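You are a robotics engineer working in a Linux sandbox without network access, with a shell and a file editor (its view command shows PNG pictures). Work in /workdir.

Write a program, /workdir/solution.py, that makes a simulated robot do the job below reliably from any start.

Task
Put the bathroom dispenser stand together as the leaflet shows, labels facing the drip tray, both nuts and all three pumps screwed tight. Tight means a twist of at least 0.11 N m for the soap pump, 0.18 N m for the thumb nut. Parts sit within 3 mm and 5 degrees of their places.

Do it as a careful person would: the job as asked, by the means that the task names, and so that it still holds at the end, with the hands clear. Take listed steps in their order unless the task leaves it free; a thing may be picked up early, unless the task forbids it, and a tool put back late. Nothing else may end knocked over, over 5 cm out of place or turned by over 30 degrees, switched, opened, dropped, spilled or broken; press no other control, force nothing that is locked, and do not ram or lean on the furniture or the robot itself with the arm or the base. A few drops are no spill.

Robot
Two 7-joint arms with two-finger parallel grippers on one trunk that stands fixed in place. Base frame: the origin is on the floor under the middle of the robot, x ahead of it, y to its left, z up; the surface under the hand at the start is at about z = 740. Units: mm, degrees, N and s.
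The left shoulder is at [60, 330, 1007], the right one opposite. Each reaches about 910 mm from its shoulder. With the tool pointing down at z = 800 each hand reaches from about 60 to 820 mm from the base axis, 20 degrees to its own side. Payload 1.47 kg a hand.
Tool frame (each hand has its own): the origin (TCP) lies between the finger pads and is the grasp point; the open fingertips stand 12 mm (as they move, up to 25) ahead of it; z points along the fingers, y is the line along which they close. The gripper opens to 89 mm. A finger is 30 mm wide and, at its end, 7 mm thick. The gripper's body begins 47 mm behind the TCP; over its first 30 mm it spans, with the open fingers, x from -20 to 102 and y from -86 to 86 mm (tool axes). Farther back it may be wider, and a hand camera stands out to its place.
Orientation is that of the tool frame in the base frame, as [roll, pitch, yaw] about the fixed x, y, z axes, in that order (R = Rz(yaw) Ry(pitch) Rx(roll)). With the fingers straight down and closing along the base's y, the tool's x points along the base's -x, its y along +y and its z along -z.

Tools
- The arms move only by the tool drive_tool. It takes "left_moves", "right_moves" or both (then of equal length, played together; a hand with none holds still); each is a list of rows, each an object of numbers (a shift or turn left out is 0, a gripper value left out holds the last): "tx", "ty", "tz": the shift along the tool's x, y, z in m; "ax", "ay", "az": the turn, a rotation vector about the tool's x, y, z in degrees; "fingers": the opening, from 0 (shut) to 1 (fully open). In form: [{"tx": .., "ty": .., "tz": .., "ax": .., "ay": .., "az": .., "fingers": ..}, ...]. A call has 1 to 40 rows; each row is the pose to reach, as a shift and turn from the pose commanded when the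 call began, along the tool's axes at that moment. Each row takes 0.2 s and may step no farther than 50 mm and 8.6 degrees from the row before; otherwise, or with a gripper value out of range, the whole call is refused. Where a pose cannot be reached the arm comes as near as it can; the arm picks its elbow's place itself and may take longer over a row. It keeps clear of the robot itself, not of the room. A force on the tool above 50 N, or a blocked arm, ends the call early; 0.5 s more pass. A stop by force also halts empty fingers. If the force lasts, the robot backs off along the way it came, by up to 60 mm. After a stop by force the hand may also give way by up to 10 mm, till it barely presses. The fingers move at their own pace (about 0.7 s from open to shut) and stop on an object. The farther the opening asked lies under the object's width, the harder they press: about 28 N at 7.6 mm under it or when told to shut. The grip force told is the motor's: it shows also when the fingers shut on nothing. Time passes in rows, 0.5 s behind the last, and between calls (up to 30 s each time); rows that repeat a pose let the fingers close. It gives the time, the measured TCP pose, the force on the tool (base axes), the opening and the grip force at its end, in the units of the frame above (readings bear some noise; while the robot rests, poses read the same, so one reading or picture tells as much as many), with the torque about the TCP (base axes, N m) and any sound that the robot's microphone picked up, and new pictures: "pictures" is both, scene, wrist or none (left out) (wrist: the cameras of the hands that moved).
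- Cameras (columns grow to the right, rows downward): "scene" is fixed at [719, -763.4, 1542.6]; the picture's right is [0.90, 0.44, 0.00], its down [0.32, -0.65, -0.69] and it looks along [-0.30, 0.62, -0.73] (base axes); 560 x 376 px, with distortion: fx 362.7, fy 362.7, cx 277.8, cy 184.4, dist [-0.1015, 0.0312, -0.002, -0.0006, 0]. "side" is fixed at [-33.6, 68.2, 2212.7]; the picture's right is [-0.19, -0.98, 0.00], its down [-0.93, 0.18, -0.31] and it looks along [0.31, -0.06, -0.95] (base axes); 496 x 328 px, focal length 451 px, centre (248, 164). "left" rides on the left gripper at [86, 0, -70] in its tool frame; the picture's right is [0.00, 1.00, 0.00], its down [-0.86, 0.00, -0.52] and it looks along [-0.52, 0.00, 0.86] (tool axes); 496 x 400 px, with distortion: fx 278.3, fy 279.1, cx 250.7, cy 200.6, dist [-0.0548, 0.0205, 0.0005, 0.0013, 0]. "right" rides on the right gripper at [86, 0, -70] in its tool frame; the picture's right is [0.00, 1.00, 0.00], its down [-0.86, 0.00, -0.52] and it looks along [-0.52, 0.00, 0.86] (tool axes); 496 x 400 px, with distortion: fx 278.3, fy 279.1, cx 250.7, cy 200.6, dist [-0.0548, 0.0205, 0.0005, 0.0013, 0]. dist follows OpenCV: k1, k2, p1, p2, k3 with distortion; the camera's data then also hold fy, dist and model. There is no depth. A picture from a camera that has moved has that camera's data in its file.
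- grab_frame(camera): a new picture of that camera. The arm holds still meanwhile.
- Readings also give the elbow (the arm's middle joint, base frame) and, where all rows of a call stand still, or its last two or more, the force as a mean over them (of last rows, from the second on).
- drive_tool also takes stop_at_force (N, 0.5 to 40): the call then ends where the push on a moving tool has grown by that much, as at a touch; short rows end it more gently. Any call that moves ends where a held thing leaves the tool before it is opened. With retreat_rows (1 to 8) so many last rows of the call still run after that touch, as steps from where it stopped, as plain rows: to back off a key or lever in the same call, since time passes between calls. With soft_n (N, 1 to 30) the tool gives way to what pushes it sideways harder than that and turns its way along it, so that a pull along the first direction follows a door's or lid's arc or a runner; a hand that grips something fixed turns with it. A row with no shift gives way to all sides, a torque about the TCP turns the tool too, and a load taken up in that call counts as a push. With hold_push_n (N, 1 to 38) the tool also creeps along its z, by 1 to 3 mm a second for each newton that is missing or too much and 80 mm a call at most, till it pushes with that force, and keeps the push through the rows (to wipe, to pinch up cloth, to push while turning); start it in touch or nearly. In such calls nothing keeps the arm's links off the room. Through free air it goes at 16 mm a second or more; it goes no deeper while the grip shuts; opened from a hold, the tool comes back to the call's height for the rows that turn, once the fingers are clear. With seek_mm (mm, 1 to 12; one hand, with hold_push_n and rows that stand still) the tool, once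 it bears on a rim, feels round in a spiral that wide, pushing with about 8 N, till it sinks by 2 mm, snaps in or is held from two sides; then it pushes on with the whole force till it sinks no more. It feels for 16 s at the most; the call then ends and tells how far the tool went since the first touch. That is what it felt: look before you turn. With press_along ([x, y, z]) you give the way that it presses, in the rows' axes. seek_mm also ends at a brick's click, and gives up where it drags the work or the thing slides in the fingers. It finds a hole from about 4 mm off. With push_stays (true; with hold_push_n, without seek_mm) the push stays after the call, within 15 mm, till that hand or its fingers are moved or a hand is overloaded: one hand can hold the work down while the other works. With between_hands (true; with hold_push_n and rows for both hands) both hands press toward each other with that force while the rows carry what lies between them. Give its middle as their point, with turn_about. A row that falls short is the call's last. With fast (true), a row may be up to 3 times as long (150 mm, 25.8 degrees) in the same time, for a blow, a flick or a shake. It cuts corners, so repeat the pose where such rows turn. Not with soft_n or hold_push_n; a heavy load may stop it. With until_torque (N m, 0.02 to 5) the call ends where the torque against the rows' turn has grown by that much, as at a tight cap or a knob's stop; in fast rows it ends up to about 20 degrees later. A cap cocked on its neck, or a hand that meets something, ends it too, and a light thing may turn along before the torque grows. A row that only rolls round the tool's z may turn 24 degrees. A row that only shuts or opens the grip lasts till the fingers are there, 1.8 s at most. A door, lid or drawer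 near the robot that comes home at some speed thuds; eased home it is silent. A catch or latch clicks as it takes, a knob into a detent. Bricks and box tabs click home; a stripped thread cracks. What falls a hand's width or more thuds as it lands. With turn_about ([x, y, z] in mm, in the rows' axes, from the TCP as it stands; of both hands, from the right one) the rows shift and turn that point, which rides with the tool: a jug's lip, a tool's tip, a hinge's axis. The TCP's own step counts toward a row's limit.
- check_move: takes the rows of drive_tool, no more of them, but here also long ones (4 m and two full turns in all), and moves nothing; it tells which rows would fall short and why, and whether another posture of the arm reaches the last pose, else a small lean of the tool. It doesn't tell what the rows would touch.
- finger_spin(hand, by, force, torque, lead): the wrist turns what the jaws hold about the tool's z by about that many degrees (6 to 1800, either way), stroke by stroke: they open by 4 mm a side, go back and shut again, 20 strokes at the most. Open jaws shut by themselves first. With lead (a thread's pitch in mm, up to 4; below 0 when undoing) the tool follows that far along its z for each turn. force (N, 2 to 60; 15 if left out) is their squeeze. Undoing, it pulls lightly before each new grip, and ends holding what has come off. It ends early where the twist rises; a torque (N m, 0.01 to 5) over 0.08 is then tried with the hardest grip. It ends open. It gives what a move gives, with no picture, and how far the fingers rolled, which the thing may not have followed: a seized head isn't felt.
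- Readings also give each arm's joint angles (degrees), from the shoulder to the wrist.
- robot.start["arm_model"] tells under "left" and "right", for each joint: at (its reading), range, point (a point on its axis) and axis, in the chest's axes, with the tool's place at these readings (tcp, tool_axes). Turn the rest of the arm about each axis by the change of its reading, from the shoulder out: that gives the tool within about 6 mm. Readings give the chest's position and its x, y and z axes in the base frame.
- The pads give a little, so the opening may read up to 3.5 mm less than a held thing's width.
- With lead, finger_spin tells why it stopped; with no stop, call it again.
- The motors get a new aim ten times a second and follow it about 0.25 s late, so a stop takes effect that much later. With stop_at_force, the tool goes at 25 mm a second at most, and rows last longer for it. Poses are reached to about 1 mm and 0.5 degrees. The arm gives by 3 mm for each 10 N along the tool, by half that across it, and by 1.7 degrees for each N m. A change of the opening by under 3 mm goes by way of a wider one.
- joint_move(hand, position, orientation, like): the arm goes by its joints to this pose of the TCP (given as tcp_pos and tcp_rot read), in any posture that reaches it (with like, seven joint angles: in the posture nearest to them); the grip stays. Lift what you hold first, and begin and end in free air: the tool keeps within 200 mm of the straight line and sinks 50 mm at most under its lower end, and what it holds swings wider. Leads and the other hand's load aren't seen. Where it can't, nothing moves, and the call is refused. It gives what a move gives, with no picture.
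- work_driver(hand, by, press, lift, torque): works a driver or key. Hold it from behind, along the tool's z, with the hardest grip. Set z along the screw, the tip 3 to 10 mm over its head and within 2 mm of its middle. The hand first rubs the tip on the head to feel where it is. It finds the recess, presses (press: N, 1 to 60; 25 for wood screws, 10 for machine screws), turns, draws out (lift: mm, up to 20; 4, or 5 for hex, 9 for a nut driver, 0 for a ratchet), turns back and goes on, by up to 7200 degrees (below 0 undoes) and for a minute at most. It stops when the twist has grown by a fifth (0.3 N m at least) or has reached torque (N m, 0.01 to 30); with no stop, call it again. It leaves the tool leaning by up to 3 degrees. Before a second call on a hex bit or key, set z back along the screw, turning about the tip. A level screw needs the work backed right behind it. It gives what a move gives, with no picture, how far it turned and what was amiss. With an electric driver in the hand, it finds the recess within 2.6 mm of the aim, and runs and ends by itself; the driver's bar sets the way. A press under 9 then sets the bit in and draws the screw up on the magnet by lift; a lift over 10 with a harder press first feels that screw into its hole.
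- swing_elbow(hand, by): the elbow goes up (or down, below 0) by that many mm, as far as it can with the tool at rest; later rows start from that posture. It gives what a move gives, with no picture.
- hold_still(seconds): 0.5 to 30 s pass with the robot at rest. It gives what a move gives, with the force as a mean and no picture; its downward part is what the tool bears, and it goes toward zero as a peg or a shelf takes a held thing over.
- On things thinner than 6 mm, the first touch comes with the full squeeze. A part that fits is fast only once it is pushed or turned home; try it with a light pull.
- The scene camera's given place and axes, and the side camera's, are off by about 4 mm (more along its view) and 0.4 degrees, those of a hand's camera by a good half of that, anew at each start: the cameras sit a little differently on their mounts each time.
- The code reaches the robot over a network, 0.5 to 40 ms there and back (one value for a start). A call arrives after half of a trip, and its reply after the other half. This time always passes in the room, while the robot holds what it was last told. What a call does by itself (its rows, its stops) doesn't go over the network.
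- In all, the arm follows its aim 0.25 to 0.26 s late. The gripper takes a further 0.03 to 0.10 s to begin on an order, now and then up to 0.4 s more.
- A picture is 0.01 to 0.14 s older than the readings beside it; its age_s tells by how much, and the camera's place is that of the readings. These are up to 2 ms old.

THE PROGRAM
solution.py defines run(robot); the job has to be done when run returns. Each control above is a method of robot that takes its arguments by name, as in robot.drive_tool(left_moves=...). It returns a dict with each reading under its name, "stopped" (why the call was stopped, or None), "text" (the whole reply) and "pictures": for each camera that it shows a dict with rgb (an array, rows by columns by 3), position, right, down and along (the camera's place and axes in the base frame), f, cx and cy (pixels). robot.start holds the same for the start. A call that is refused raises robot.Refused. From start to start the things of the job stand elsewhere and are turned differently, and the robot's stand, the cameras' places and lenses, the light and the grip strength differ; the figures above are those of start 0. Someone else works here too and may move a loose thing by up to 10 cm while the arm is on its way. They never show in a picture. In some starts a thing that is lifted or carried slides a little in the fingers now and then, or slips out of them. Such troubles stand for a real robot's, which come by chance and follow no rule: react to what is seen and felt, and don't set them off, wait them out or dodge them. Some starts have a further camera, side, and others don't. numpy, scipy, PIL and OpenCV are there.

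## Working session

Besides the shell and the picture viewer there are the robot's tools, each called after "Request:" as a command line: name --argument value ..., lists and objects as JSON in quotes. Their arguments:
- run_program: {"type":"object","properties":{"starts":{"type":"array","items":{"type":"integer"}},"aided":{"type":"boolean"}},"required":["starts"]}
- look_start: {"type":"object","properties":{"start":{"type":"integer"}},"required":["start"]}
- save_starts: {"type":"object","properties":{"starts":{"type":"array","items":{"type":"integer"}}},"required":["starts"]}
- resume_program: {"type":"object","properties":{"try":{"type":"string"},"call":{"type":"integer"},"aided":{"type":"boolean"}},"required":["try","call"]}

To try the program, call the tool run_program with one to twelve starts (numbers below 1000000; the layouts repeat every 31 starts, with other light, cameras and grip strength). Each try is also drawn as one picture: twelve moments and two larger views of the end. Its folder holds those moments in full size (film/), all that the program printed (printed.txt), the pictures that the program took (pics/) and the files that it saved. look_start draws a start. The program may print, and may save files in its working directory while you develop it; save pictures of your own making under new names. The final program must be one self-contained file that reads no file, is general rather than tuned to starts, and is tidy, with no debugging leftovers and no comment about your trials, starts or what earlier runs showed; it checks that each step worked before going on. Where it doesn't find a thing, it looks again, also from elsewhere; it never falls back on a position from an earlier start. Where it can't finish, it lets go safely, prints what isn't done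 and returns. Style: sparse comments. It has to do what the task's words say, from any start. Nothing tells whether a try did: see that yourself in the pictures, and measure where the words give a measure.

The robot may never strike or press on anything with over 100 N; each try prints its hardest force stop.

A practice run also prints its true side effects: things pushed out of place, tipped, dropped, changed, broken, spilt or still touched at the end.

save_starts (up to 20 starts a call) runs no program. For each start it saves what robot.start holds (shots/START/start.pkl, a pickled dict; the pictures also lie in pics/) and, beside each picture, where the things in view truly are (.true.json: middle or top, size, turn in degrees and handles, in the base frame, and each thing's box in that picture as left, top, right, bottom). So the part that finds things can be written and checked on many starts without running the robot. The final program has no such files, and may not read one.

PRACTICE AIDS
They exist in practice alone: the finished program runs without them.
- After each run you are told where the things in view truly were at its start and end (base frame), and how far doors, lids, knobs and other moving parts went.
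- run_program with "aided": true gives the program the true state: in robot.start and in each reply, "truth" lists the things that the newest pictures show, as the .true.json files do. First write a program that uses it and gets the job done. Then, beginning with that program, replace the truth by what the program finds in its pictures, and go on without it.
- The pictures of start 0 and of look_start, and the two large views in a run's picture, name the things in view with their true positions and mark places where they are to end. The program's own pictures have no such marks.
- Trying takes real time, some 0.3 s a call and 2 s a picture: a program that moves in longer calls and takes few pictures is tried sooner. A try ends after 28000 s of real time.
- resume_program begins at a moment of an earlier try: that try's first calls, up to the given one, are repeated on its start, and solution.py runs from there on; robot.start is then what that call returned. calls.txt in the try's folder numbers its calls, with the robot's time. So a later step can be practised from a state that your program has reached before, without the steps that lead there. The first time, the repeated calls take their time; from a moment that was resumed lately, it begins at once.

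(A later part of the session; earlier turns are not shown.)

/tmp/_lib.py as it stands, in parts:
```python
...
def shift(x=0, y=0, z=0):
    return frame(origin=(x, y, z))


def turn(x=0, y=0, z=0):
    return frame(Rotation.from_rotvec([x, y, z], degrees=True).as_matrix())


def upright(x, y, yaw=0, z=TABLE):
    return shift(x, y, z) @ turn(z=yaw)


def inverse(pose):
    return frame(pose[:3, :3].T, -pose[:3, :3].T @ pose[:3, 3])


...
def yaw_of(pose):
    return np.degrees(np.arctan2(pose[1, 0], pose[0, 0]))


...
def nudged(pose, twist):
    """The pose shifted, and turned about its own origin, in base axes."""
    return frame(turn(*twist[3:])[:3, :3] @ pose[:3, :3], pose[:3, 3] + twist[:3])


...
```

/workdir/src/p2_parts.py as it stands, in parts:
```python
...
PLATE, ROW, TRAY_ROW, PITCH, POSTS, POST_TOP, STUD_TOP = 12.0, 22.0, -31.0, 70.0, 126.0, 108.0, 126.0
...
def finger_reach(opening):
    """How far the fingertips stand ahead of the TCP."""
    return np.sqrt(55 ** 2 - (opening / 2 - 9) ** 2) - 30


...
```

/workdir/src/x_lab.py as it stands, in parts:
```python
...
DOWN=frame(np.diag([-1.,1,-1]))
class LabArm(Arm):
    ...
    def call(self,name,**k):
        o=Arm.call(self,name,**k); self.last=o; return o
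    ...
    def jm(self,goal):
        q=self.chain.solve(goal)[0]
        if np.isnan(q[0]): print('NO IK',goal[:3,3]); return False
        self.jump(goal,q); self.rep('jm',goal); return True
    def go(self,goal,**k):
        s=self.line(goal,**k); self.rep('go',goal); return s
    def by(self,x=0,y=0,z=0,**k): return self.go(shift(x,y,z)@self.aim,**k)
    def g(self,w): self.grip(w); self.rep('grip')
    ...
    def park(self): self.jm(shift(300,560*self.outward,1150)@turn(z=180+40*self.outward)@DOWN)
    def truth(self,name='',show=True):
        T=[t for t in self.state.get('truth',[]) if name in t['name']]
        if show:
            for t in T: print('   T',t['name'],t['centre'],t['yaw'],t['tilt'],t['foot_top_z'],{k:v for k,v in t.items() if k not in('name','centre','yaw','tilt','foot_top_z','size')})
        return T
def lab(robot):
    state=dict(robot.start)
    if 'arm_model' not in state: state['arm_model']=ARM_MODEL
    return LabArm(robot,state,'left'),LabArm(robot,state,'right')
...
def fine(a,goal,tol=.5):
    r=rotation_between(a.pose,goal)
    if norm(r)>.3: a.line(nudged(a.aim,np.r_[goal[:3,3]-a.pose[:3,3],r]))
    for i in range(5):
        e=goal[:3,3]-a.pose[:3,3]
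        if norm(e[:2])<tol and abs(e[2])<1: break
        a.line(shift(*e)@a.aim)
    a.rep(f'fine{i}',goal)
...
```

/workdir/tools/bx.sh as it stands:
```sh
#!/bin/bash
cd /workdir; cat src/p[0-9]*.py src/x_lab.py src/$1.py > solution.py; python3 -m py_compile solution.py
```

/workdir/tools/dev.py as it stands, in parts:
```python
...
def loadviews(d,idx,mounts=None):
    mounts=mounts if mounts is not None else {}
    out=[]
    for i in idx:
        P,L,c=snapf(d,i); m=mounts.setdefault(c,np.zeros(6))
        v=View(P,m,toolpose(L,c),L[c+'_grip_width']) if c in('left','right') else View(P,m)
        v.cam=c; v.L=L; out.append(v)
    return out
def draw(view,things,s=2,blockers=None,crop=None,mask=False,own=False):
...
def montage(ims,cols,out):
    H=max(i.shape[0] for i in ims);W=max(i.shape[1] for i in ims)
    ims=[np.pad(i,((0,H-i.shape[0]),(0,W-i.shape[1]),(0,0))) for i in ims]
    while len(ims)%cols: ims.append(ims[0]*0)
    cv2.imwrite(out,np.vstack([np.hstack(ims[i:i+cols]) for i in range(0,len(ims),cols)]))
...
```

Request:
run_program --starts '[2,8,10,12,20,25,1,4,15,18,22,30]' --aided true

```text
start 2: the program ran to its end; ended at 43 s after 29 calls; force stops 0; side effects: none; picture: runs/018_start2/film.png
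truly, at the start (base frame, mm): dispenser stand middle [609.0, -46.0, 803.0], turned -93.0 degrees; shampoo bottle middle [398.0, 188.0, 798.0], turned 101.0 degrees; conditioner bottle middle [668.0, 229.0, 798.0], turned -105.0 degrees; body wash bottle middle [352.0, 274.0, 798.0], turned -5.0 degrees; lock bar middle [519.0, 255.0, 757.0], turned -70.0 degrees; drip tray middle [426.0, -419.0, 748.0], turned 13.0 degrees; soap pump middle [595.0, -267.0, 759.0], turned -120.0 degrees; soap pump middle [288.0, -275.0, 758.0], turned 69.0 degrees; soap pump middle [560.0, -423.0, 762.0], turned -53.0 degrees; thumb nut middle [388.0, -91.0, 749.0], turned 1.0 degrees; thumb nut middle [736.0, -118.0, 749.0], turned -138.0 degrees; pump holder middle [603.0, -401.0, 779.0], turned -100.0 degrees; bar rest middle [519.0, 255.0, 747.0], turned -70.0 degrees
truly, at the end (base frame, mm): dispenser stand middle [609.0, -46.0, 803.0], turned -93.0 degrees; shampoo bottle middle [398.0, 188.0, 798.0], turned 101.0 degrees; conditioner bottle middle [668.0, 229.0, 798.0], turned -105.0 degrees; body wash bottle middle [352.0, 274.0, 798.0], turned -5.0 degrees; lock bar middle [519.0, 255.0, 757.0], turned -70.0 degrees; drip tray middle [426.0, -419.0, 748.0], turned 13.0 degrees; soap pump middle [595.0, -267.0, 759.0], turned -120.0 degrees; soap pump middle [288.0, -275.0, 758.0], turned 69.0 degrees; soap pump middle [560.0, -423.0, 762.0], turned -53.0 degrees; thumb nut middle [388.0, -91.0, 749.0], turned 1.0 degrees; thumb nut middle [736.0, -118.0, 749.0], turned -138.0 degrees; pump holder middle [603.0, -401.0, 779.0], turned -100.0 degrees

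start 8: the program ran to its end; ended at 43 s after 29 calls; force stops 0; side effects: none; picture: runs/018_start8/film.png
truly, at the start (base frame, mm): dispenser stand middle [711.0, -14.0, 803.0], turned 158.0 degrees; shampoo bottle middle [499.0, -20.0, 798.0], turned -172.0 degrees; conditioner bottle middle [453.0, 270.0, 798.0], turned -130.0 degrees; body wash bottle middle [427.0, 170.0, 798.0], turned 58.0 degrees; lock bar middle [631.0, 347.0, 757.0], turned -85.0 degrees; drip tray middle [458.0, -296.0, 748.0], turned -171.0 degrees; soap pump middle [425.0, -267.0, 765.0], turned -117.0 degrees; soap pump middle [760.0, -230.0, 758.0], turned -44.0 degrees; soap pump middle [639.0, -382.0, 787.0], turned 168.0 degrees; thumb nut middle [623.0, 165.0, 749.0], turned 158.0 degrees; thumb nut middle [412.0, -21.0, 749.0], turned 165.0 degrees; bar rest middle [631.0, 347.0, 747.0], turned -85.0 degrees; pump holder middle [639.0, -253.0, 779.0], turned -98.0 degrees
truly, at the end (base frame, mm): dispenser stand middle [711.0, -14.0, 803.0], turned 158.0 degrees; shampoo bottle middle [499.0, -20.0, 798.0], turned -172.0 degrees; conditioner bottle middle [453.0, 270.0, 798.0], turned -130.0 degrees; body wash bottle middle [427.0, 170.0, 798.0], turned 58.0 degrees; lock bar middle [631.0, 347.0, 757.0], turned -85.0 degrees; drip tray middle [458.0, -296.0, 748.0], turned -171.0 degrees; soap pump middle [425.0, -267.0, 765.0], turned -117.0 degrees; soap pump middle [760.0, -230.0, 758.0], turned -44.0 degrees; soap pump middle [639.0, -382.0, 787.0], turned 168.0 degrees; thumb nut middle [623.0, 165.0, 749.0], turned 158.0 degrees; thumb nut middle [412.0, -21.0, 749.0], turned 165.0 degrees; pump holder middle [639.0, -253.0, 779.0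], turned -98.0 degrees

start 10: the program ran to its end; ended at 41 s after 29 calls; force stops 0; side effects: none; picture: runs/018_start10/film.png
truly, at the start (base frame, mm): dispenser stand middle [656.0, -60.0, 803.0], turned -179.0 degrees; shampoo bottle middle [503.0, 246.0, 798.0], turned 173.0 degrees; conditioner bottle middle [432.0, 99.0, 798.0], turned 164.0 degrees; body wash bottle middle [646.0, 49.0, 798.0], turned 130.0 degrees; lock bar middle [606.0, 306.0, 757.0], turned -89.0 degrees; drip tray middle [401.0, -498.0, 748.0], turned -142.0 degrees; soap pump middle [340.0, -325.0, 752.0], turned -8.0 degrees; soap pump middle [627.0, -635.0, 752.0], turned 121.0 degrees; soap pump middle [534.0, -407.0, 770.0], turned 110.0 degrees; thumb nut middle [451.0, -179.0, 749.0], turned 65.0 degrees; thumb nut middle [378.0, -273.0, 749.0], turned -90.0 degrees; pump holder middle [563.0, -363.0, 779.0], turned -89.0 degrees
truly, at the end (base frame, mm): dispenser stand middle [656.0, -60.0, 803.0], turned -179.0 degrees; shampoo bottle middle [503.0, 246.0, 798.0], turned 173.0 degrees; conditioner bottle middle [432.0, 99.0, 798.0], turned 164.0 degrees; body wash bottle middle [646.0, 49.0, 798.0], turned 130.0 degrees; lock bar middle [606.0, 306.0, 757.0], turned -89.0 degrees; drip tray middle [401.0, -498.0, 748.0], turned -142.0 degrees; soap pump middle [340.0, -325.0, 752.0], turned -8.0 degrees; soap pump middle [627.0, -635.0, 752.0], turned 121.0 degrees; soap pump middle [534.0, -407.0, 770.0], turned 110.0 degrees; thumb nut middle [451.0, -179.0, 749.0], turned 65.0 degrees; thumb nut middle [378.0, -273.0, 749.0], turned -90.0 degrees; pump holder middle [563.0, -363.0, 779.0], turned -89.0 degrees

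start 12: the program ran to its end; ended at 36 s after 25 calls; force stops 0; side effects: none; picture: runs/018_start12/film.png
truly, at the start (base frame, mm): dispenser stand middle [691.0, 92.0, 803.0], turned -31.0 degrees; shampoo bottle middle [795.0, 267.0, 798.0], turned 162.0 degrees; conditioner bottle middle [638.0, 443.0, 798.0], turned -82.0 degrees; body wash bottle middle [614.0, 299.0, 798.0], turned -136.0 degrees; lock bar middle [726.0, 429.0, 757.0], turned -92.0 degrees; drip tray middle [616.0, -201.0, 748.0], turned 71.0 degrees; soap pump middle [677.0, -321.0, 771.0], turned 65.0 degrees; soap pump middle [738.0, -348.0, 758.0], turned -155.0 degrees; soap pump middle [875.0, -208.0, 758.0], turned -23.0 degrees; thumb nut middle [463.0, 55.0, 749.0], turned -55.0 degrees; thumb nut middle [653.0, -69.0, 749.0], turned -7.0 degrees
truly, at the end (base frame, mm): dispenser stand middle [691.0, 92.0, 803.0], turned -31.0 degrees; shampoo bottle middle [795.0, 267.0, 798.0], turned 162.0 degrees; conditioner bottle middle [638.0, 443.0, 798.0], turned -82.0 degrees; body wash bottle middle [614.0, 299.0, 798.0], turned -136.0 degrees; lock bar middle [726.0, 429.0, 757.0], turned -92.0 degrees; drip tray middle [616.0, -201.0, 748.0], turned 71.0 degrees; soap pump middle [677.0, -321.0, 771.0], turned 65.0 degrees; soap pump middle [738.0, -348.0, 758.0], turned -155.0 degrees; soap pump middle [875.0, -208.0, 758.0], turned -23.0 degrees; thumb nut middle [463.0, 55.0, 749.0], turned -55.0 degrees; thumb nut middle [653.0, -69.0, 749.0], turned -7.0 degrees; pump holder middle [777.0, -188.0, 779.0], turned -75.0 degrees
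NO IK [ 824.8 -200.8  931.6]
NO IK [ 812.  -153.   931.6]

start 20: the program ran to its end; ended at 42 s after 29 calls; force stops 0; side effects: none; picture: runs/018_start20/film.png
truly, at the start (base frame, mm): dispenser stand middle [487.0, -77.0, 803.0], turned -144.0 degrees; shampoo bottle middle [484.0, 295.0, 798.0], turned 103.0 degrees; conditioner bottle middle [706.0, 247.0, 798.0], turned -94.0 degrees; body wash bottle middle [432.0, 123.0, 798.0], turned -150.0 degrees; lock bar middle [586.0, 321.0, 757.0], turned -78.0 degrees; drip tray middle [497.0, -406.0, 748.0], turned -84.0 degrees; soap pump middle [651.0, -491.0, 766.0], turned -152.0 degrees; soap pump middle [336.0, -367.0, 758.0], turned 102.0 degrees; soap pump middle [599.0, -308.0, 760.0], turned -83.0 degrees; thumb nut middle [740.0, -161.0, 749.0], turned 94.0 degrees; thumb nut middle [432.0, -275.0, 749.0], turned -30.0 degrees; bar rest middle [586.0, 321.0, 747.0], turned -78.0 degrees
truly, at the end (base frame, mm): dispenser stand middle [487.0, -77.0, 803.0], turned -144.0 degrees; shampoo bottle middle [484.0, 295.0, 798.0], turned 103.0 degrees; conditioner bottle middle [706.0, 247.0, 798.0], turned -94.0 degrees; body wash bottle middle [432.0, 123.0, 798.0], turned -150.0 degrees; lock bar middle [586.0, 321.0, 757.0], turned -78.0 degrees; drip tray middle [497.0, -406.0, 748.0], turned -84.0 degrees; soap pump middle [651.0, -491.0, 766.0], turned -152.0 degrees; soap pump middle [336.0, -367.0, 758.0], turned 102.0 degrees; soap pump middle [599.0, -308.0, 760.0], turned -83.0 degrees; thumb nut middle [740.0, -161.0, 749.0], turned 94.0 degrees; thumb nut middle [432.0, -275.0, 749.0], turned -30.0 degrees; pump holder middle [627.0, -376.0, 779.0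], turned -92.0 degrees

start 25: the program ran to its end; ended at 42 s after 29 calls; force stops 0; side effects: none; picture: runs/018_start25/film.png
truly, at the start (base frame, mm): dispenser stand middle [498.0, -10.0, 803.0], turned 105.0 degrees; shampoo bottle middle [405.0, 211.0, 798.0], turned 97.0 degrees; conditioner bottle middle [699.0, 102.0, 798.0], turned -34.0 degrees; body wash bottle middle [704.0, -145.0, 798.0], turned 51.0 degrees; lock bar middle [654.0, 311.0, 757.0], turned -113.0 degrees; drip tray middle [531.0, -406.0, 748.0], turned -115.0 degrees; soap pump middle [604.0, -435.0, 758.0], turned -135.0 degrees; soap pump middle [656.0, -486.0, 758.0], turned -34.0 degrees; soap pump middle [538.0, -291.0, 790.0], turned -54.0 degrees; thumb nut middle [487.0, -258.0, 749.0], turned 80.0 degrees; thumb nut middle [438.0, -308.0, 749.0], turned 94.0 degrees; pump holder middle [701.0, -390.0, 779.0], turned -90.0 degrees
truly, at the end (base frame, mm): dispenser stand middle [498.0, -10.0, 803.0], turned 105.0 degrees; shampoo bottle middle [405.0, 211.0, 798.0], turned 97.0 degrees; conditioner bottle middle [699.0, 102.0, 798.0], turned -34.0 degrees; body wash bottle middle [704.0, -145.0, 798.0], turned 51.0 degrees; lock bar middle [654.0, 311.0, 757.0], turned -113.0 degrees; drip tray middle [531.0, -406.0, 748.0], turned -115.0 degrees; soap pump middle [604.0, -435.0, 758.0], turned -135.0 degrees; soap pump middle [656.0, -486.0, 758.0], turned -34.0 degrees; soap pump middle [538.0, -291.0, 790.0], turned -54.0 degrees; thumb nut middle [487.0, -258.0, 749.0], turned 80.0 degrees; thumb nut middle [438.0, -308.0, 749.0], turned 94.0 degrees; pump holder middle [701.0, -390.0, 779.0], turned -90.0 degrees

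start 1: the program ran to its end; ended at 40 s after 25 calls; force stops 0; side effects: none; picture: runs/018_start1/film.png
truly, at the start (base frame, mm): dispenser stand middle [722.0, 34.0, 803.0], turned 163.0 degrees; shampoo bottle middle [584.0, 392.0, 798.0], turned -153.0 degrees; conditioner bottle middle [699.0, 199.0, 798.0], turned -147.0 degrees; body wash bottle middle [550.0, 490.0, 798.0], turned 172.0 degrees; lock bar middle [758.0, 431.0, 757.0], turned -112.0 degrees; drip tray middle [536.0, -177.0, 748.0], turned -91.0 degrees; soap pump middle [505.0, -120.0, 754.0], turned -63.0 degrees; soap pump middle [653.0, -71.0, 758.0], turned 36.0 degrees; soap pump middle [501.0, -267.0, 752.0], turned 26.0 degrees; thumb nut middle [658.0, -197.0, 749.0], turned 9.0 degrees; thumb nut middle [466.0, -163.0, 749.0], turned -171.0 degrees; pump holder middle [732.0, -210.0, 779.0], turned -90.0 degrees
truly, at the end (base frame, mm): dispenser stand middle [722.0, 34.0, 803.0], turned 163.0 degrees; shampoo bottle middle [584.0, 392.0, 798.0], turned -153.0 degrees; conditioner bottle middle [699.0, 199.0, 798.0], turned -147.0 degrees; body wash bottle middle [550.0, 490.0, 798.0], turned 172.0 degrees; lock bar middle [758.0, 431.0, 757.0], turned -112.0 degrees; drip tray middle [536.0, -177.0, 748.0], turned -91.0 degrees; soap pump middle [505.0, -120.0, 754.0], turned -63.0 degrees; soap pump middle [653.0, -71.0, 758.0], turned 36.0 degrees; soap pump middle [501.0, -267.0, 752.0], turned 26.0 degrees; thumb nut middle [658.0, -197.0, 749.0], turned 9.0 degrees; thumb nut middle [466.0, -163.0, 749.0], turned -171.0 degrees; pump holder middle [732.0, -210.0, 779.0], turned -90.0 degrees
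NO IK [ 774.9 -234.7  931.6]
NO IK [ 774.9 -185.3  931.6]

start 4: the program ran to its end; ended at 36 s after 25 calls; force stops 0; side effects: none; picture: runs/018_start4/film.png
truly, at the start (base frame, mm): dispenser stand middle [671.0, 111.0, 803.0], turned -4.0 degrees; shampoo bottle middle [551.0, 434.0, 798.0], turned 136.0 degrees; conditioner bottle middle [511.0, 240.0, 798.0], turned 17.0 degrees; body wash bottle middle [641.0, 302.0, 798.0], turned 43.0 degrees; lock bar middle [757.0, 390.0, 757.0], turned -108.0 degrees; drip tray middle [556.0, -195.0, 748.0], turned -14.0 degrees; soap pump middle [497.0, -302.0, 752.0], turned -32.0 degrees; soap pump middle [693.0, 46.0, 766.0], turned 67.0 degrees; soap pump middle [632.0, -261.0, 758.0], turned 118.0 degrees; thumb nut middle [717.0, -2.0, 749.0], turned -151.0 degrees; thumb nut middle [639.0, -295.0, 749.0], turned -36.0 degrees
truly, at the end (base frame, mm): dispenser stand middle [671.0, 111.0, 803.0], turned -4.0 degrees; shampoo bottle middle [551.0, 434.0, 798.0], turned 136.0 degrees; conditioner bottle middle [511.0, 240.0, 798.0], turned 17.0 degrees; body wash bottle middle [641.0, 302.0, 798.0], turned 43.0 degrees; lock bar middle [757.0, 390.0, 757.0], turned -108.0 degrees; drip tray middle [556.0, -195.0, 748.0], turned -14.0 degrees; soap pump middle [497.0, -302.0, 752.0], turned -32.0 degrees; soap pump middle [693.0, 46.0, 766.0], turned 67.0 degrees; soap pump middle [632.0, -261.0, 758.0], turned 118.0 degrees; thumb nut middle [717.0, -2.0, 749.0], turned -151.0 degrees; thumb nut middle [639.0, -295.0, 749.0], turned -36.0 degrees; pump holder middle [732.0, -260.0, 779.0], turned -90.0 degrees
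NO IK [ 774.9 -284.7  931.6]
NO IK [ 774.9 -235.3  931.6]

start 15: the program ran to its end; ended at 43 s after 29 calls; force stops 0; side effects: none; picture: runs/018_start15/film.png
truly, at the start (base frame, mm): dispenser stand middle [532.0, 90.0, 803.0], turned -91.0 degrees; shampoo bottle middle [464.0, 305.0, 798.0], turned 29.0 degrees; conditioner bottle middle [369.0, 350.0, 798.0], turned -142.0 degrees; body wash bottle middle [391.0, 486.0, 798.0], turned 92.0 degrees; lock bar middle [644.0, 394.0, 757.0], turned -109.0 degrees; drip tray middle [390.0, -118.0, 748.0], turned -76.0 degrees; soap pump middle [374.0, 3.0, 758.0], turned 109.0 degrees; soap pump middle [367.0, -36.0, 770.0], turned 21.0 degrees; soap pump middle [656.0, -217.0, 752.0], turned -4.0 degrees; thumb nut middle [639.0, 73.0, 749.0], turned 15.0 degrees; thumb nut middle [656.0, -75.0, 749.0], turned -105.0 degrees; pump holder middle [582.0, -210.0, 779.0], turned -90.0 degrees
truly, at the end (base frame, mm): dispenser stand middle [532.0, 90.0, 803.0], turned -91.0 degrees; shampoo bottle middle [464.0, 305.0, 798.0], turned 29.0 degrees; conditioner bottle middle [369.0, 350.0, 798.0], turned -142.0 degrees; body wash bottle middle [391.0, 486.0, 798.0], turned 92.0 degrees; lock bar middle [644.0, 394.0, 757.0], turned -109.0 degrees; drip tray middle [390.0, -118.0, 748.0], turned -76.0 degrees; soap pump middle [374.0, 3.0, 758.0], turned 109.0 degrees; soap pump middle [367.0, -36.0, 770.0], turned 21.0 degrees; soap pump middle [656.0, -217.0, 752.0], turned -4.0 degrees; thumb nut middle [639.0, 73.0, 749.0], turned 15.0 degrees; thumb nut middle [656.0, -75.0, 749.0], turned -105.0 degrees; pump holder middle [582.0, -210.0, 779.0], turned -90.0 degrees

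start 18: the program ran to its end; ended at 42 s after 29 calls; force stops 0; side effects: none; picture: runs/018_start18/film.png
truly, at the start (base frame, mm): dispenser stand middle [642.0, 35.0, 803.0], turned -80.0 degrees; shampoo bottle middle [480.0, 348.0, 798.0], turned 46.0 degrees; conditioner bottle middle [580.0, 499.0, 798.0], turned 12.0 degrees; body wash bottle middle [483.0, 269.0, 798.0], turned 129.0 degrees; lock bar middle [668.0, 361.0, 757.0], turned -90.0 degrees; drip tray middle [428.0, -151.0, 748.0], turned 90.0 degrees; soap pump middle [873.0, -227.0, 763.0], turned -150.0 degrees; soap pump middle [596.0, -367.0, 758.0], turned 125.0 degrees; soap pump middle [540.0, -210.0, 752.0], turned -97.0 degrees; thumb nut middle [886.0, -248.0, 749.0], turned -99.0 degrees; thumb nut middle [499.0, -71.0, 749.0], turned -153.0 degrees
truly, at the end (base frame, mm): dispenser stand middle [642.0, 35.0, 803.0], turned -80.0 degrees; shampoo bottle middle [480.0, 348.0, 798.0], turned 46.0 degrees; conditioner bottle middle [580.0, 499.0, 798.0], turned 12.0 degrees; body wash bottle middle [483.0, 269.0, 798.0], turned 129.0 degrees; lock bar middle [668.0, 361.0, 757.0], turned -90.0 degrees; drip tray middle [428.0, -151.0, 748.0], turned 90.0 degrees; soap pump middle [873.0, -227.0, 763.0], turned -150.0 degrees; soap pump middle [596.0, -367.0, 758.0], turned 125.0 degrees; soap pump middle [540.0, -210.0, 752.0], turned -97.0 degrees; thumb nut middle [886.0, -248.0, 749.0], turned -99.0 degrees; thumb nut middle [499.0, -71.0, 749.0], turned -153.0 degrees; pump holder middle [677.0, -250.0, 779.0], turned -88.0 degrees

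start 22: the program ran to its end; ended at 35 s after 25 calls; force stops 0; side effects: none; picture: runs/018_start22/film.png
truly, at the start (base frame, mm): dispenser stand middle [702.0, -175.0, 803.0], turned 4.0 degrees; shampoo bottle middle [623.0, 201.0, 798.0], turned 81.0 degrees; conditioner bottle middle [603.0, 92.0, 798.0], turned 23.0 degrees; body wash bottle middle [506.0, 46.0, 798.0], turned -45.0 degrees; lock bar middle [719.0, 192.0, 757.0], turned -95.0 degrees; drip tray middle [581.0, -468.0, 748.0], turned 154.0 degrees; soap pump middle [646.0, -368.0, 748.0], turned 122.0 degrees; soap pump middle [488.0, -352.0, 758.0], turned 92.0 degrees; soap pump middle [686.0, -572.0, 752.0], turned 98.0 degrees; thumb nut middle [857.0, -373.0, 749.0], turned -14.0 degrees; thumb nut middle [567.0, -285.0, 749.0], turned -20.0 degrees
truly, at the end (base frame, mm): dispenser stand middle [702.0, -175.0, 803.0], turned 4.0 degrees; shampoo bottle middle [623.0, 201.0, 798.0], turned 81.0 degrees; conditioner bottle middle [603.0, 92.0, 798.0], turned 23.0 degrees; body wash bottle middle [506.0, 46.0, 798.0], turned -45.0 degrees; lock bar middle [719.0, 192.0, 757.0], turned -95.0 degrees; drip tray middle [581.0, -468.0, 748.0], turned 154.0 degrees; soap pump middle [646.0, -368.0, 748.0], turned 122.0 degrees; soap pump middle [488.0, -352.0, 758.0], turned 92.0 degrees; soap pump middle [686.0, -572.0, 752.0], turned 98.0 degrees; thumb nut middle [857.0, -373.0, 749.0], turned -14.0 degrees; thumb nut middle [567.0, -285.0, 749.0], turned -20.0 degrees; pump holder middle [732.0, -410.0, 779.0], turned -90.0 degrees
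NO IK [ 774.9 -434.7  931.6]
NO IK [ 774.9 -385.3  931.6]

start 30: the program ran to its end; ended at 37 s after 25 calls; force stops 0; side effects: none; picture: runs/018_start30/film.png
truly, at the start (base frame, mm): dispenser stand middle [774.0, 69.0, 803.0], turned -8.0 degrees; shampoo bottle middle [524.0, 164.0, 798.0], turned -168.0 degrees; conditioner bottle middle [736.0, 193.0, 798.0], turned 141.0 degrees; body wash bottle middle [504.0, 278.0, 798.0], turned 33.0 degrees; lock bar middle [686.0, 409.0, 757.0], turned -112.0 degrees; drip tray middle [527.0, 15.0, 748.0], turned -44.0 degrees; soap pump middle [531.0, -330.0, 758.0], turned -133.0 degrees; soap pump middle [658.0, -235.0, 752.0], turned -118.0 degrees; soap pump middle [487.0, -209.0, 758.0], turned -100.0 degrees; thumb nut middle [590.0, -294.0, 749.0], turned 140.0 degrees; thumb nut middle [667.0, -380.0, 749.0], turned 151.0 degrees
truly, at the end (base frame, mm): dispenser stand middle [774.0, 69.0, 803.0], turned -8.0 degrees; shampoo bottle middle [524.0, 164.0, 798.0], turned -168.0 degrees; conditioner bottle middle [736.0, 193.0, 798.0], turned 141.0 degrees; body wash bottle middle [504.0, 278.0, 798.0], turned 33.0 degrees; lock bar middle [686.0, 409.0, 757.0], turned -112.0 degrees; drip tray middle [527.0, 15.0, 748.0], turned -44.0 degrees; soap pump middle [531.0, -330.0, 758.0], turned -133.0 degrees; soap pump middle [658.0, -235.0, 752.0], turned -118.0 degrees; soap pump middle [487.0, -209.0, 758.0], turned -100.0 degrees; thumb nut middle [590.0, -294.0, 749.0], turned 140.0 degrees; thumb nut middle [667.0, -380.0, 749.0], turned 151.0 degrees; pump holder middle [785.0, -148.0, 779.0], turned -87.0 degrees
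NO IK [ 829.1 -170.5  931.6]
NO IK [ 826.5 -121.   931.6]
```

```bash
cd /workdir; cat > /tmp/v1.py <<'EOF'
exec(open('/workdir/tools/dev.py').read())
ims=[]
for s,c in ((2,(560,-423,762)),(8,(639,-382,787)),(10,(534,-407,770)),(20,(651,-491,766)),(25,(620,-420,758)),(12,(700,-300,760))):
    d=f'runs/018_start{s}'
    n=len(glob.glob(d+'/snap_0[01]*'))
    V=loadviews(d,[2,9,10,11,12][:n-8])
    row=[draw(v,[],s=2,crop=(np.array(c),190,150)) for v in V]
    row+= [row[0]*0]*(5-len(row)); cv2.putText(row[0],str(s),(5,25),0,.9,(0,0,255),2); ims+=row
montage(ims,5,'view/a.png')
EOF
python3 /tmp/v1.py
```

```text
(no output)
```

View /workdir/view/a.png

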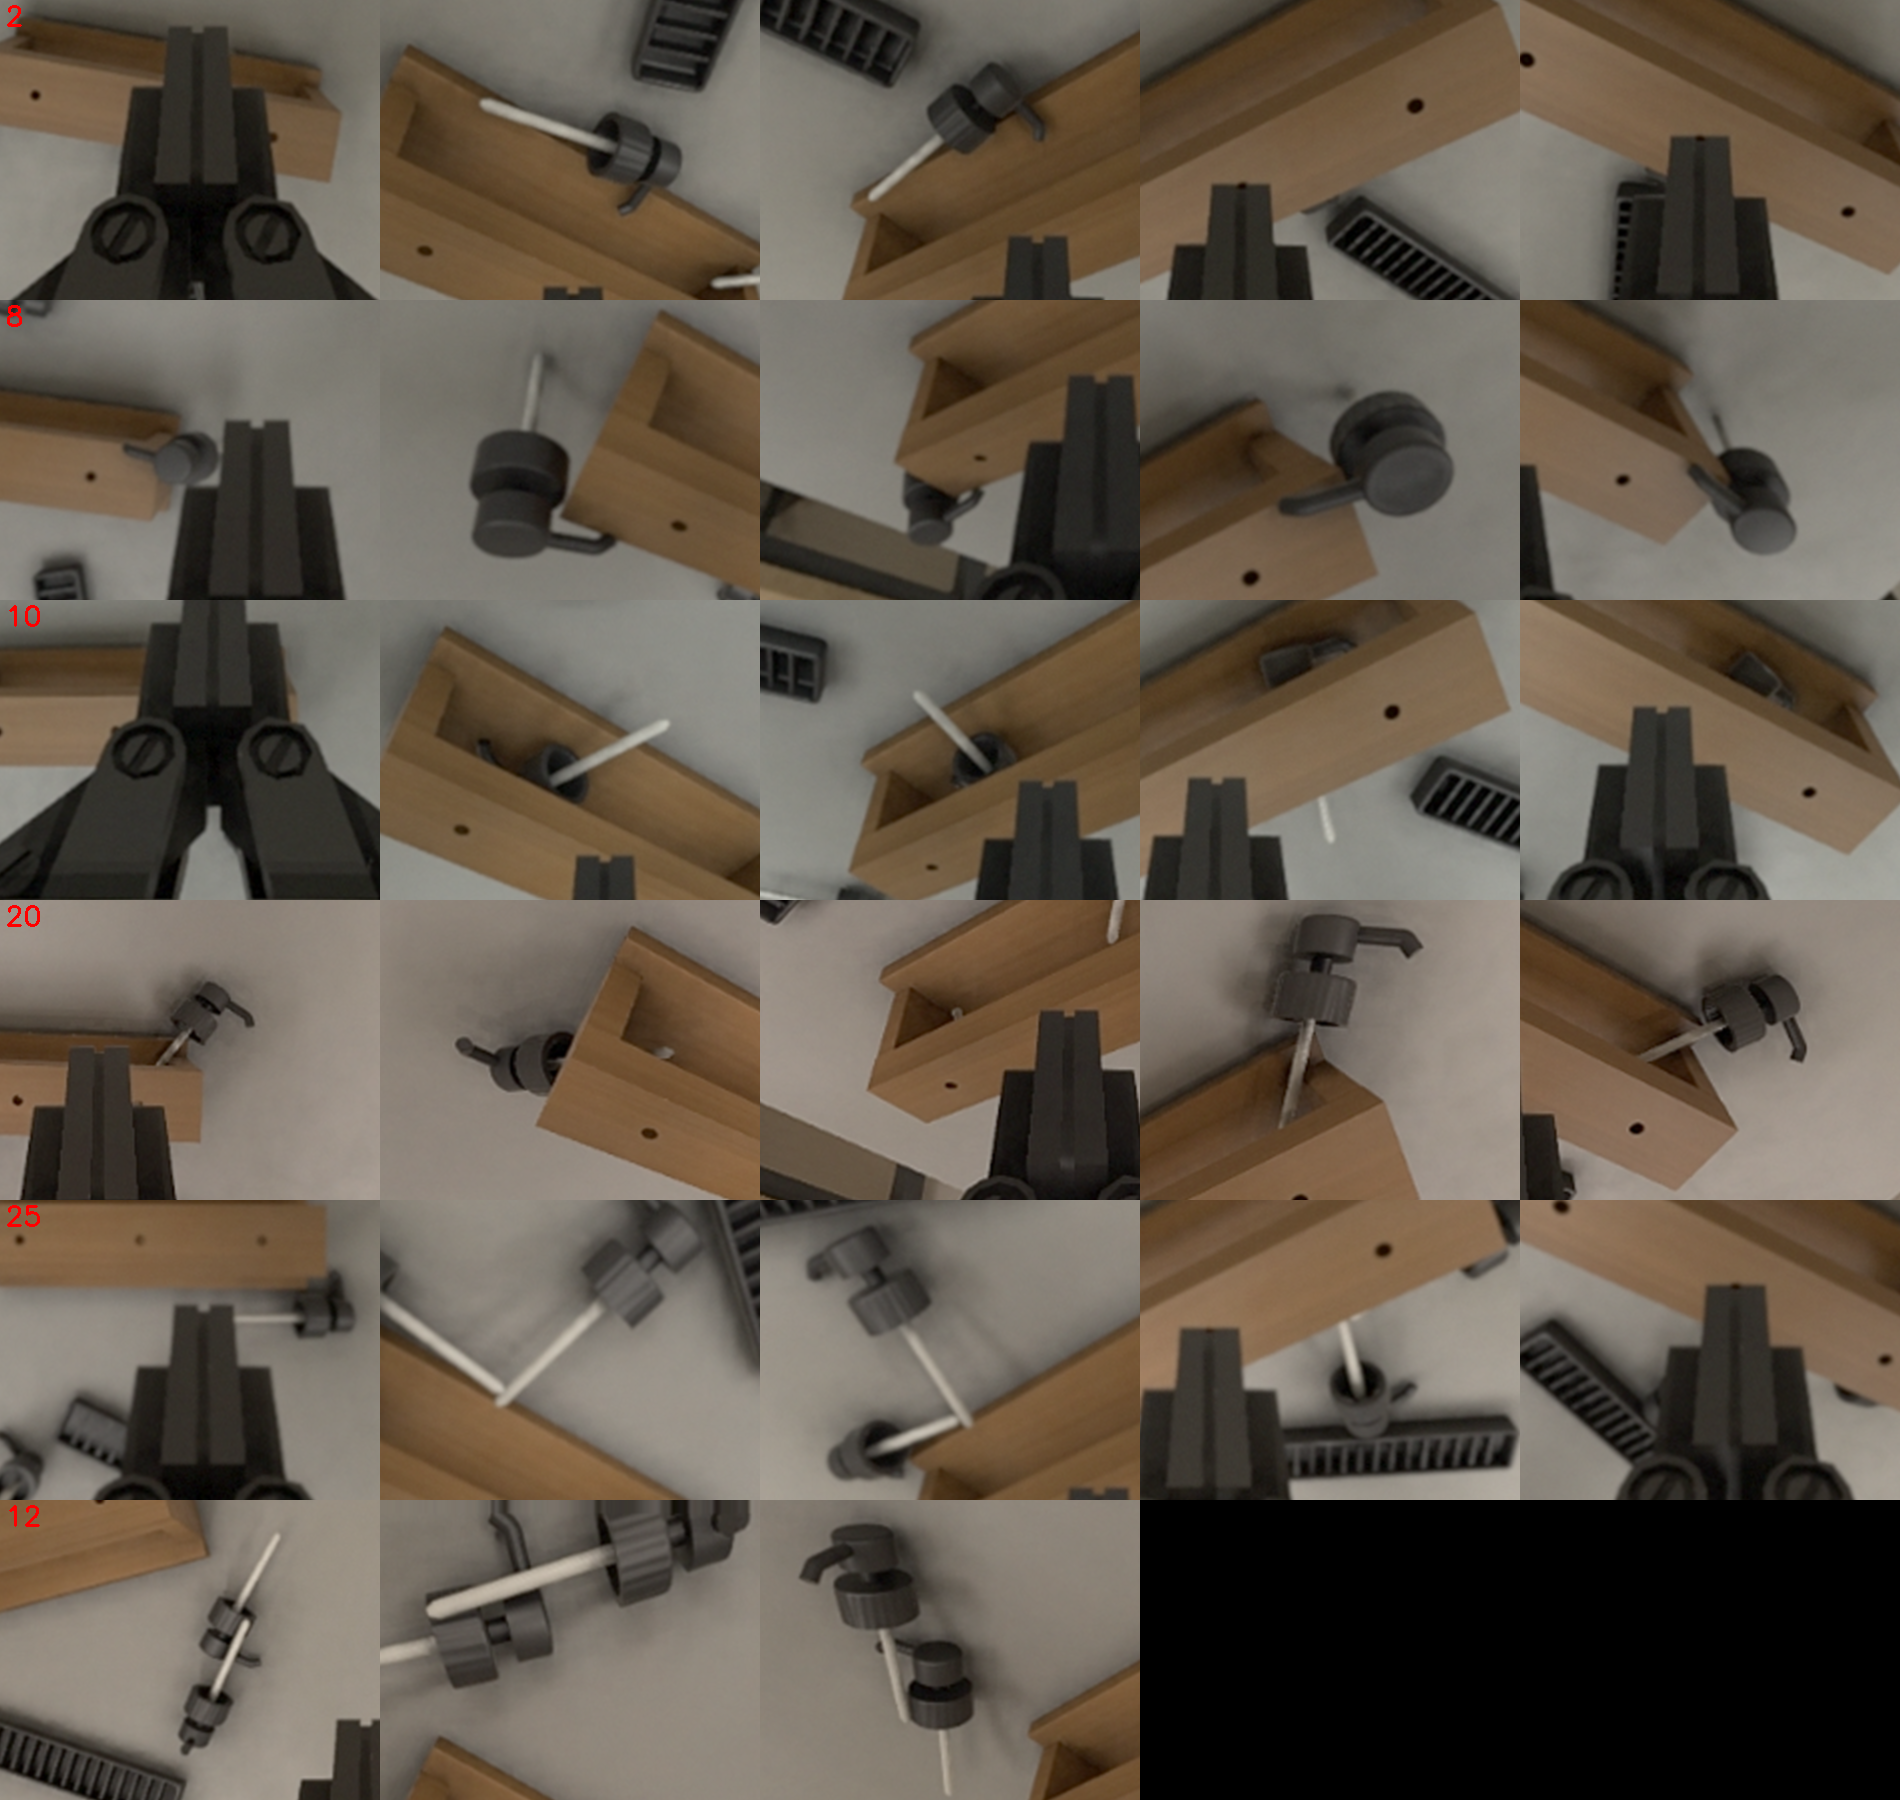

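```bash
cd /workdir; cat > /tmp/v1.py <<'EOF'
exec(open('/workdir/tools/dev.py').read())
ims=[]
for s in (1,4,18,22,30):
    d=f'runs/018_start{s}'
    V=loadviews(d,[6,5,4,1,0])
    ims+=[draw(v,[],s=.8)[::-1,::-1][::-1,::-1] for v in V]
montage(ims,5,'view/a.png')
EOF
python3 /tmp/v1.py
```

```text
(no output)
```

View /workdir/view/a.png

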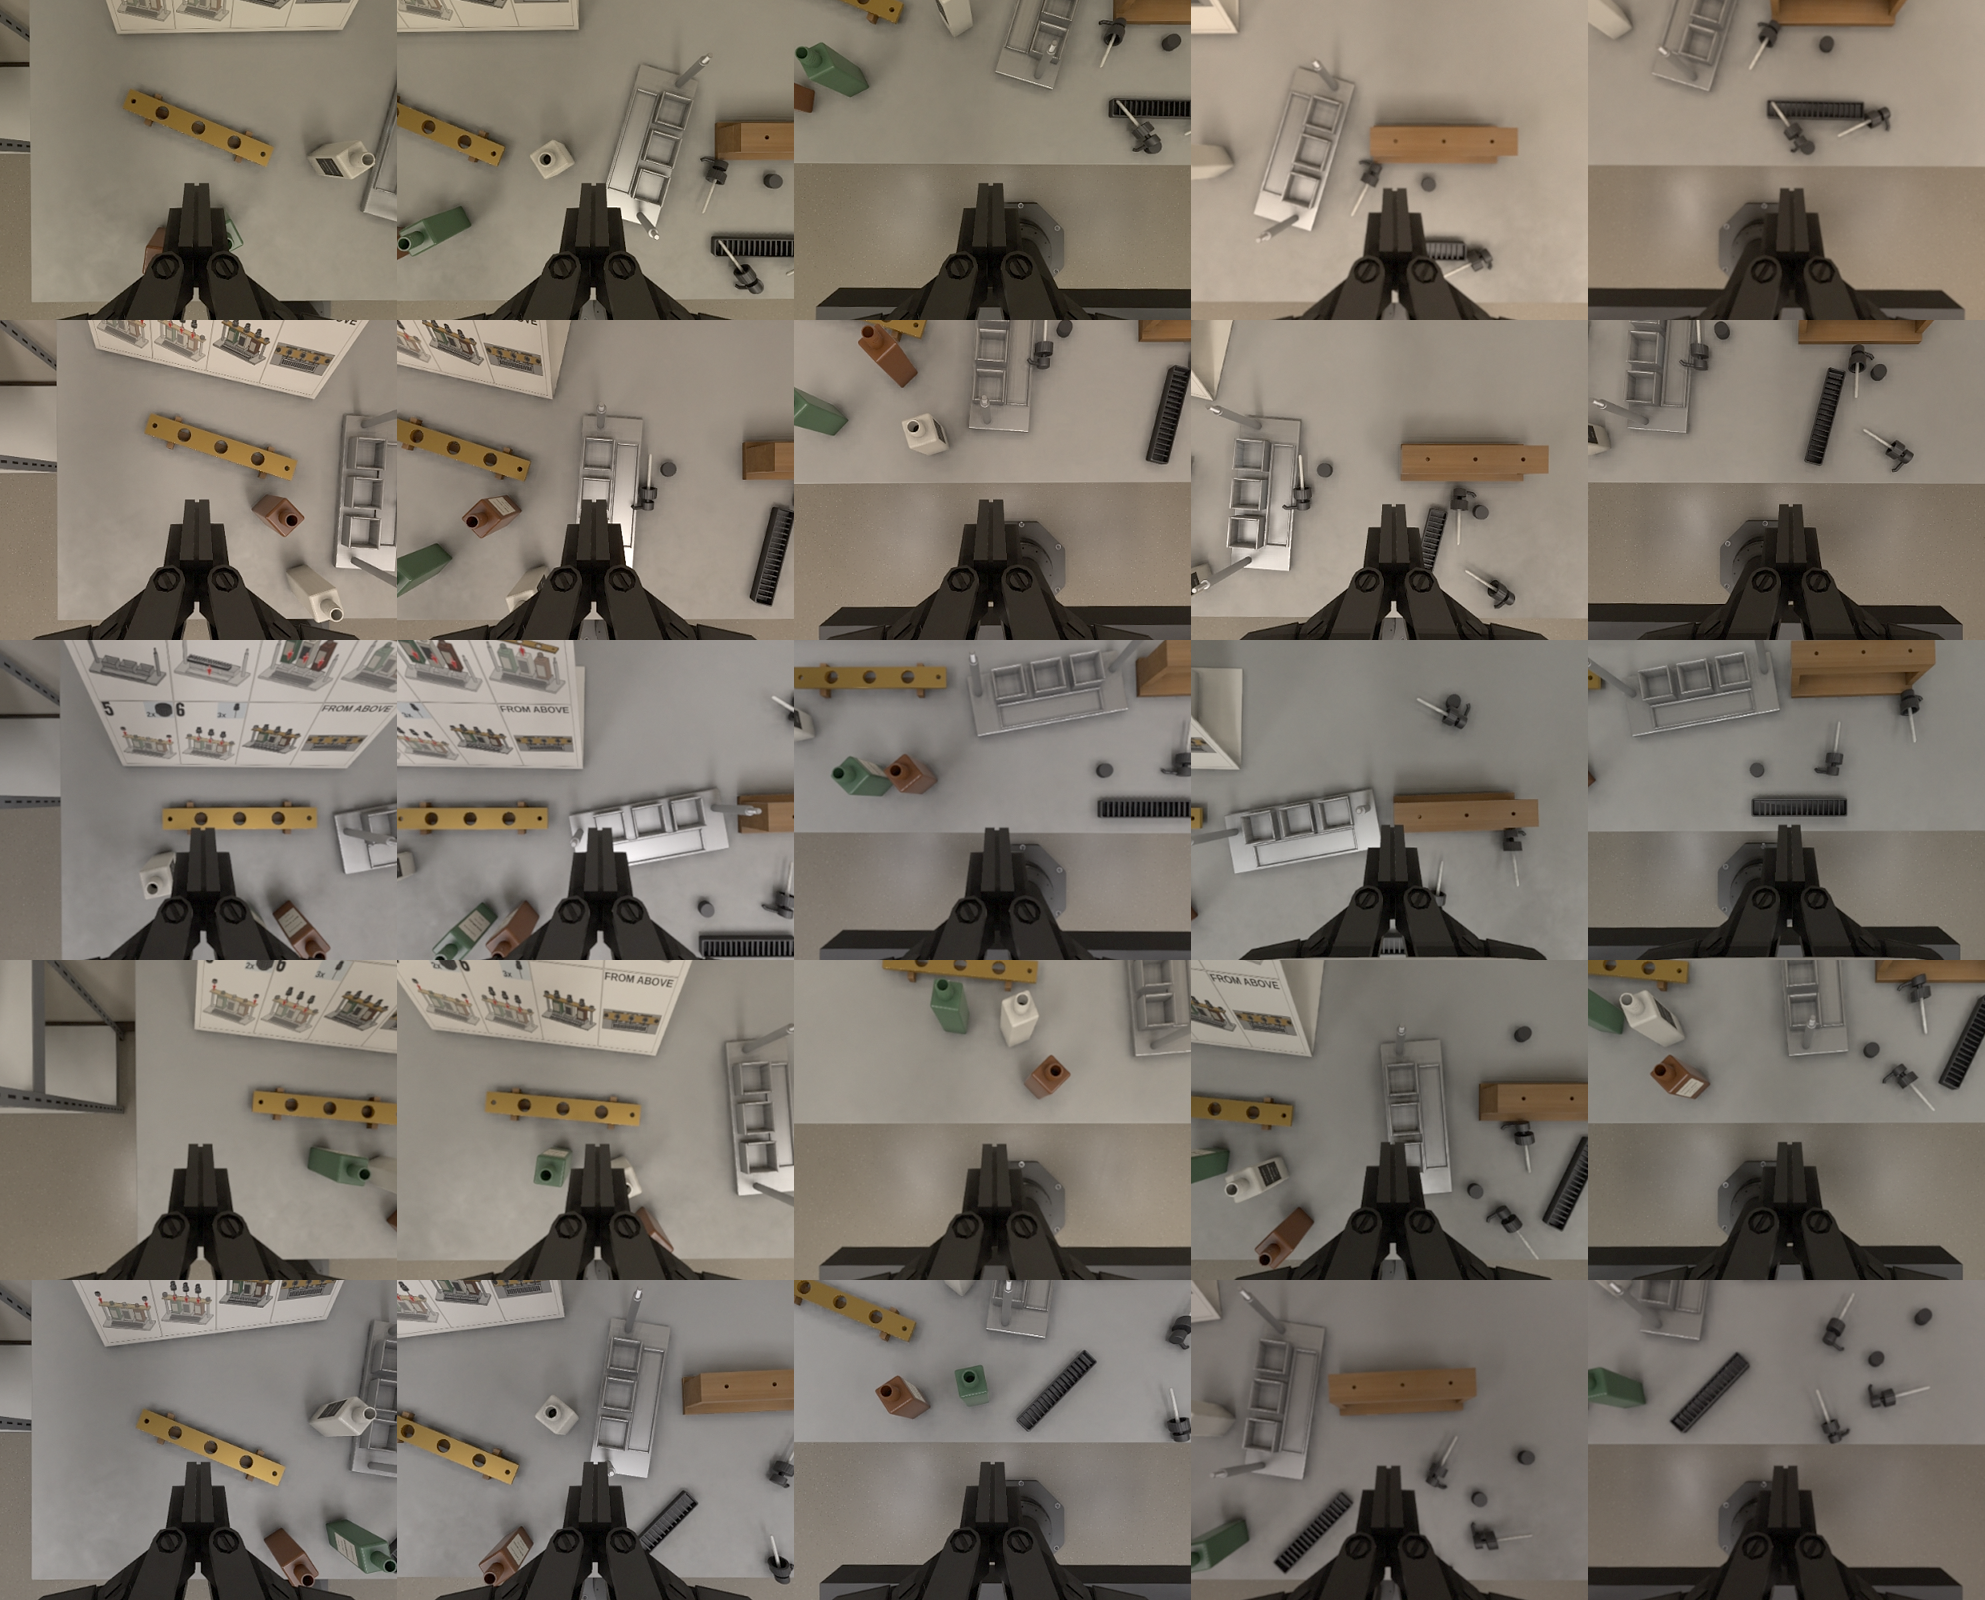

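```bash
cd /workdir; cat > src/e13.py <<'EOF'
def run(robot):
    L,R=lab(robot); R.quiet=True; R.park(); a=L
    S=upright(774.1,70,-8)
    def tr():
        a.call('grab_frame',camera='scene'); t=a.truth('dispenser',False)[0]; G=inverse(upright(*t['centre'][:2],t['yaw']))@a.pose
        print('stand',t['centre'],t['yaw'],t['tilt'],'G',G[:3,3],round(yaw_of(G),1))
    T=S@shift(-70,ROW,16+finger_reach(53))@turn(z=180)@DOWN
    a.quiet=True; a.g(68); a.jm(shift(z=110)@T); a.go(shift(z=10)@T,stop_at_force=10); fine(a,T); a.quiet=False; a.g(0); tr()
    a.by(x=-30,step=8); tr()
    for k in range(3):
        c=a.aim[:3,3]; a.go(nudged(a.aim,np.r_[0,0,0,0,0,-10]),step=2); tr()
    for k in range(2): a.by(y=-20,step=8); tr()
    for k in range(3):
        a.go(nudged(a.aim,np.r_[0,0,0,0,0,10]),step=4); tr()
    a.g(68); tr(); a.by(z=110)
EOF
tools/bx.sh e13; grep -A14 "^30 " view/ov.txt | head -3; python3 -c "
import json,glob
for f in glob.glob('shots/*/pics/*scene.true.json')[:0]: print(f)
"; ls shots/30 shots/30/pics
```

```text
30 ['scene', 'right', 'left', 'side'] [357.0, 161.1, 1113.8] [354.5, -166.7, 1117.5] [-0.0, 0.0, 1007.0]
    body wash bottle [504.0, 278.0, 798.0] [44.0, 44.0, 117.0] 33.0 0 [740.0, 857.0]
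    conditioner bottle [736.0, 193.0, 798.0] [44.0, 44.0, 117.0] 141.0 0 [740.0, 857.0]
shots/30:
pics
start.pkl

shots/30/pics:
000_left.json
000_left.png
000_left.true.json
000_right.json
000_right.png
000_right.true.json
000_scene.json
000_scene.png
000_scene.true.json
000_side.json
000_side.png
000_side.true.json
```

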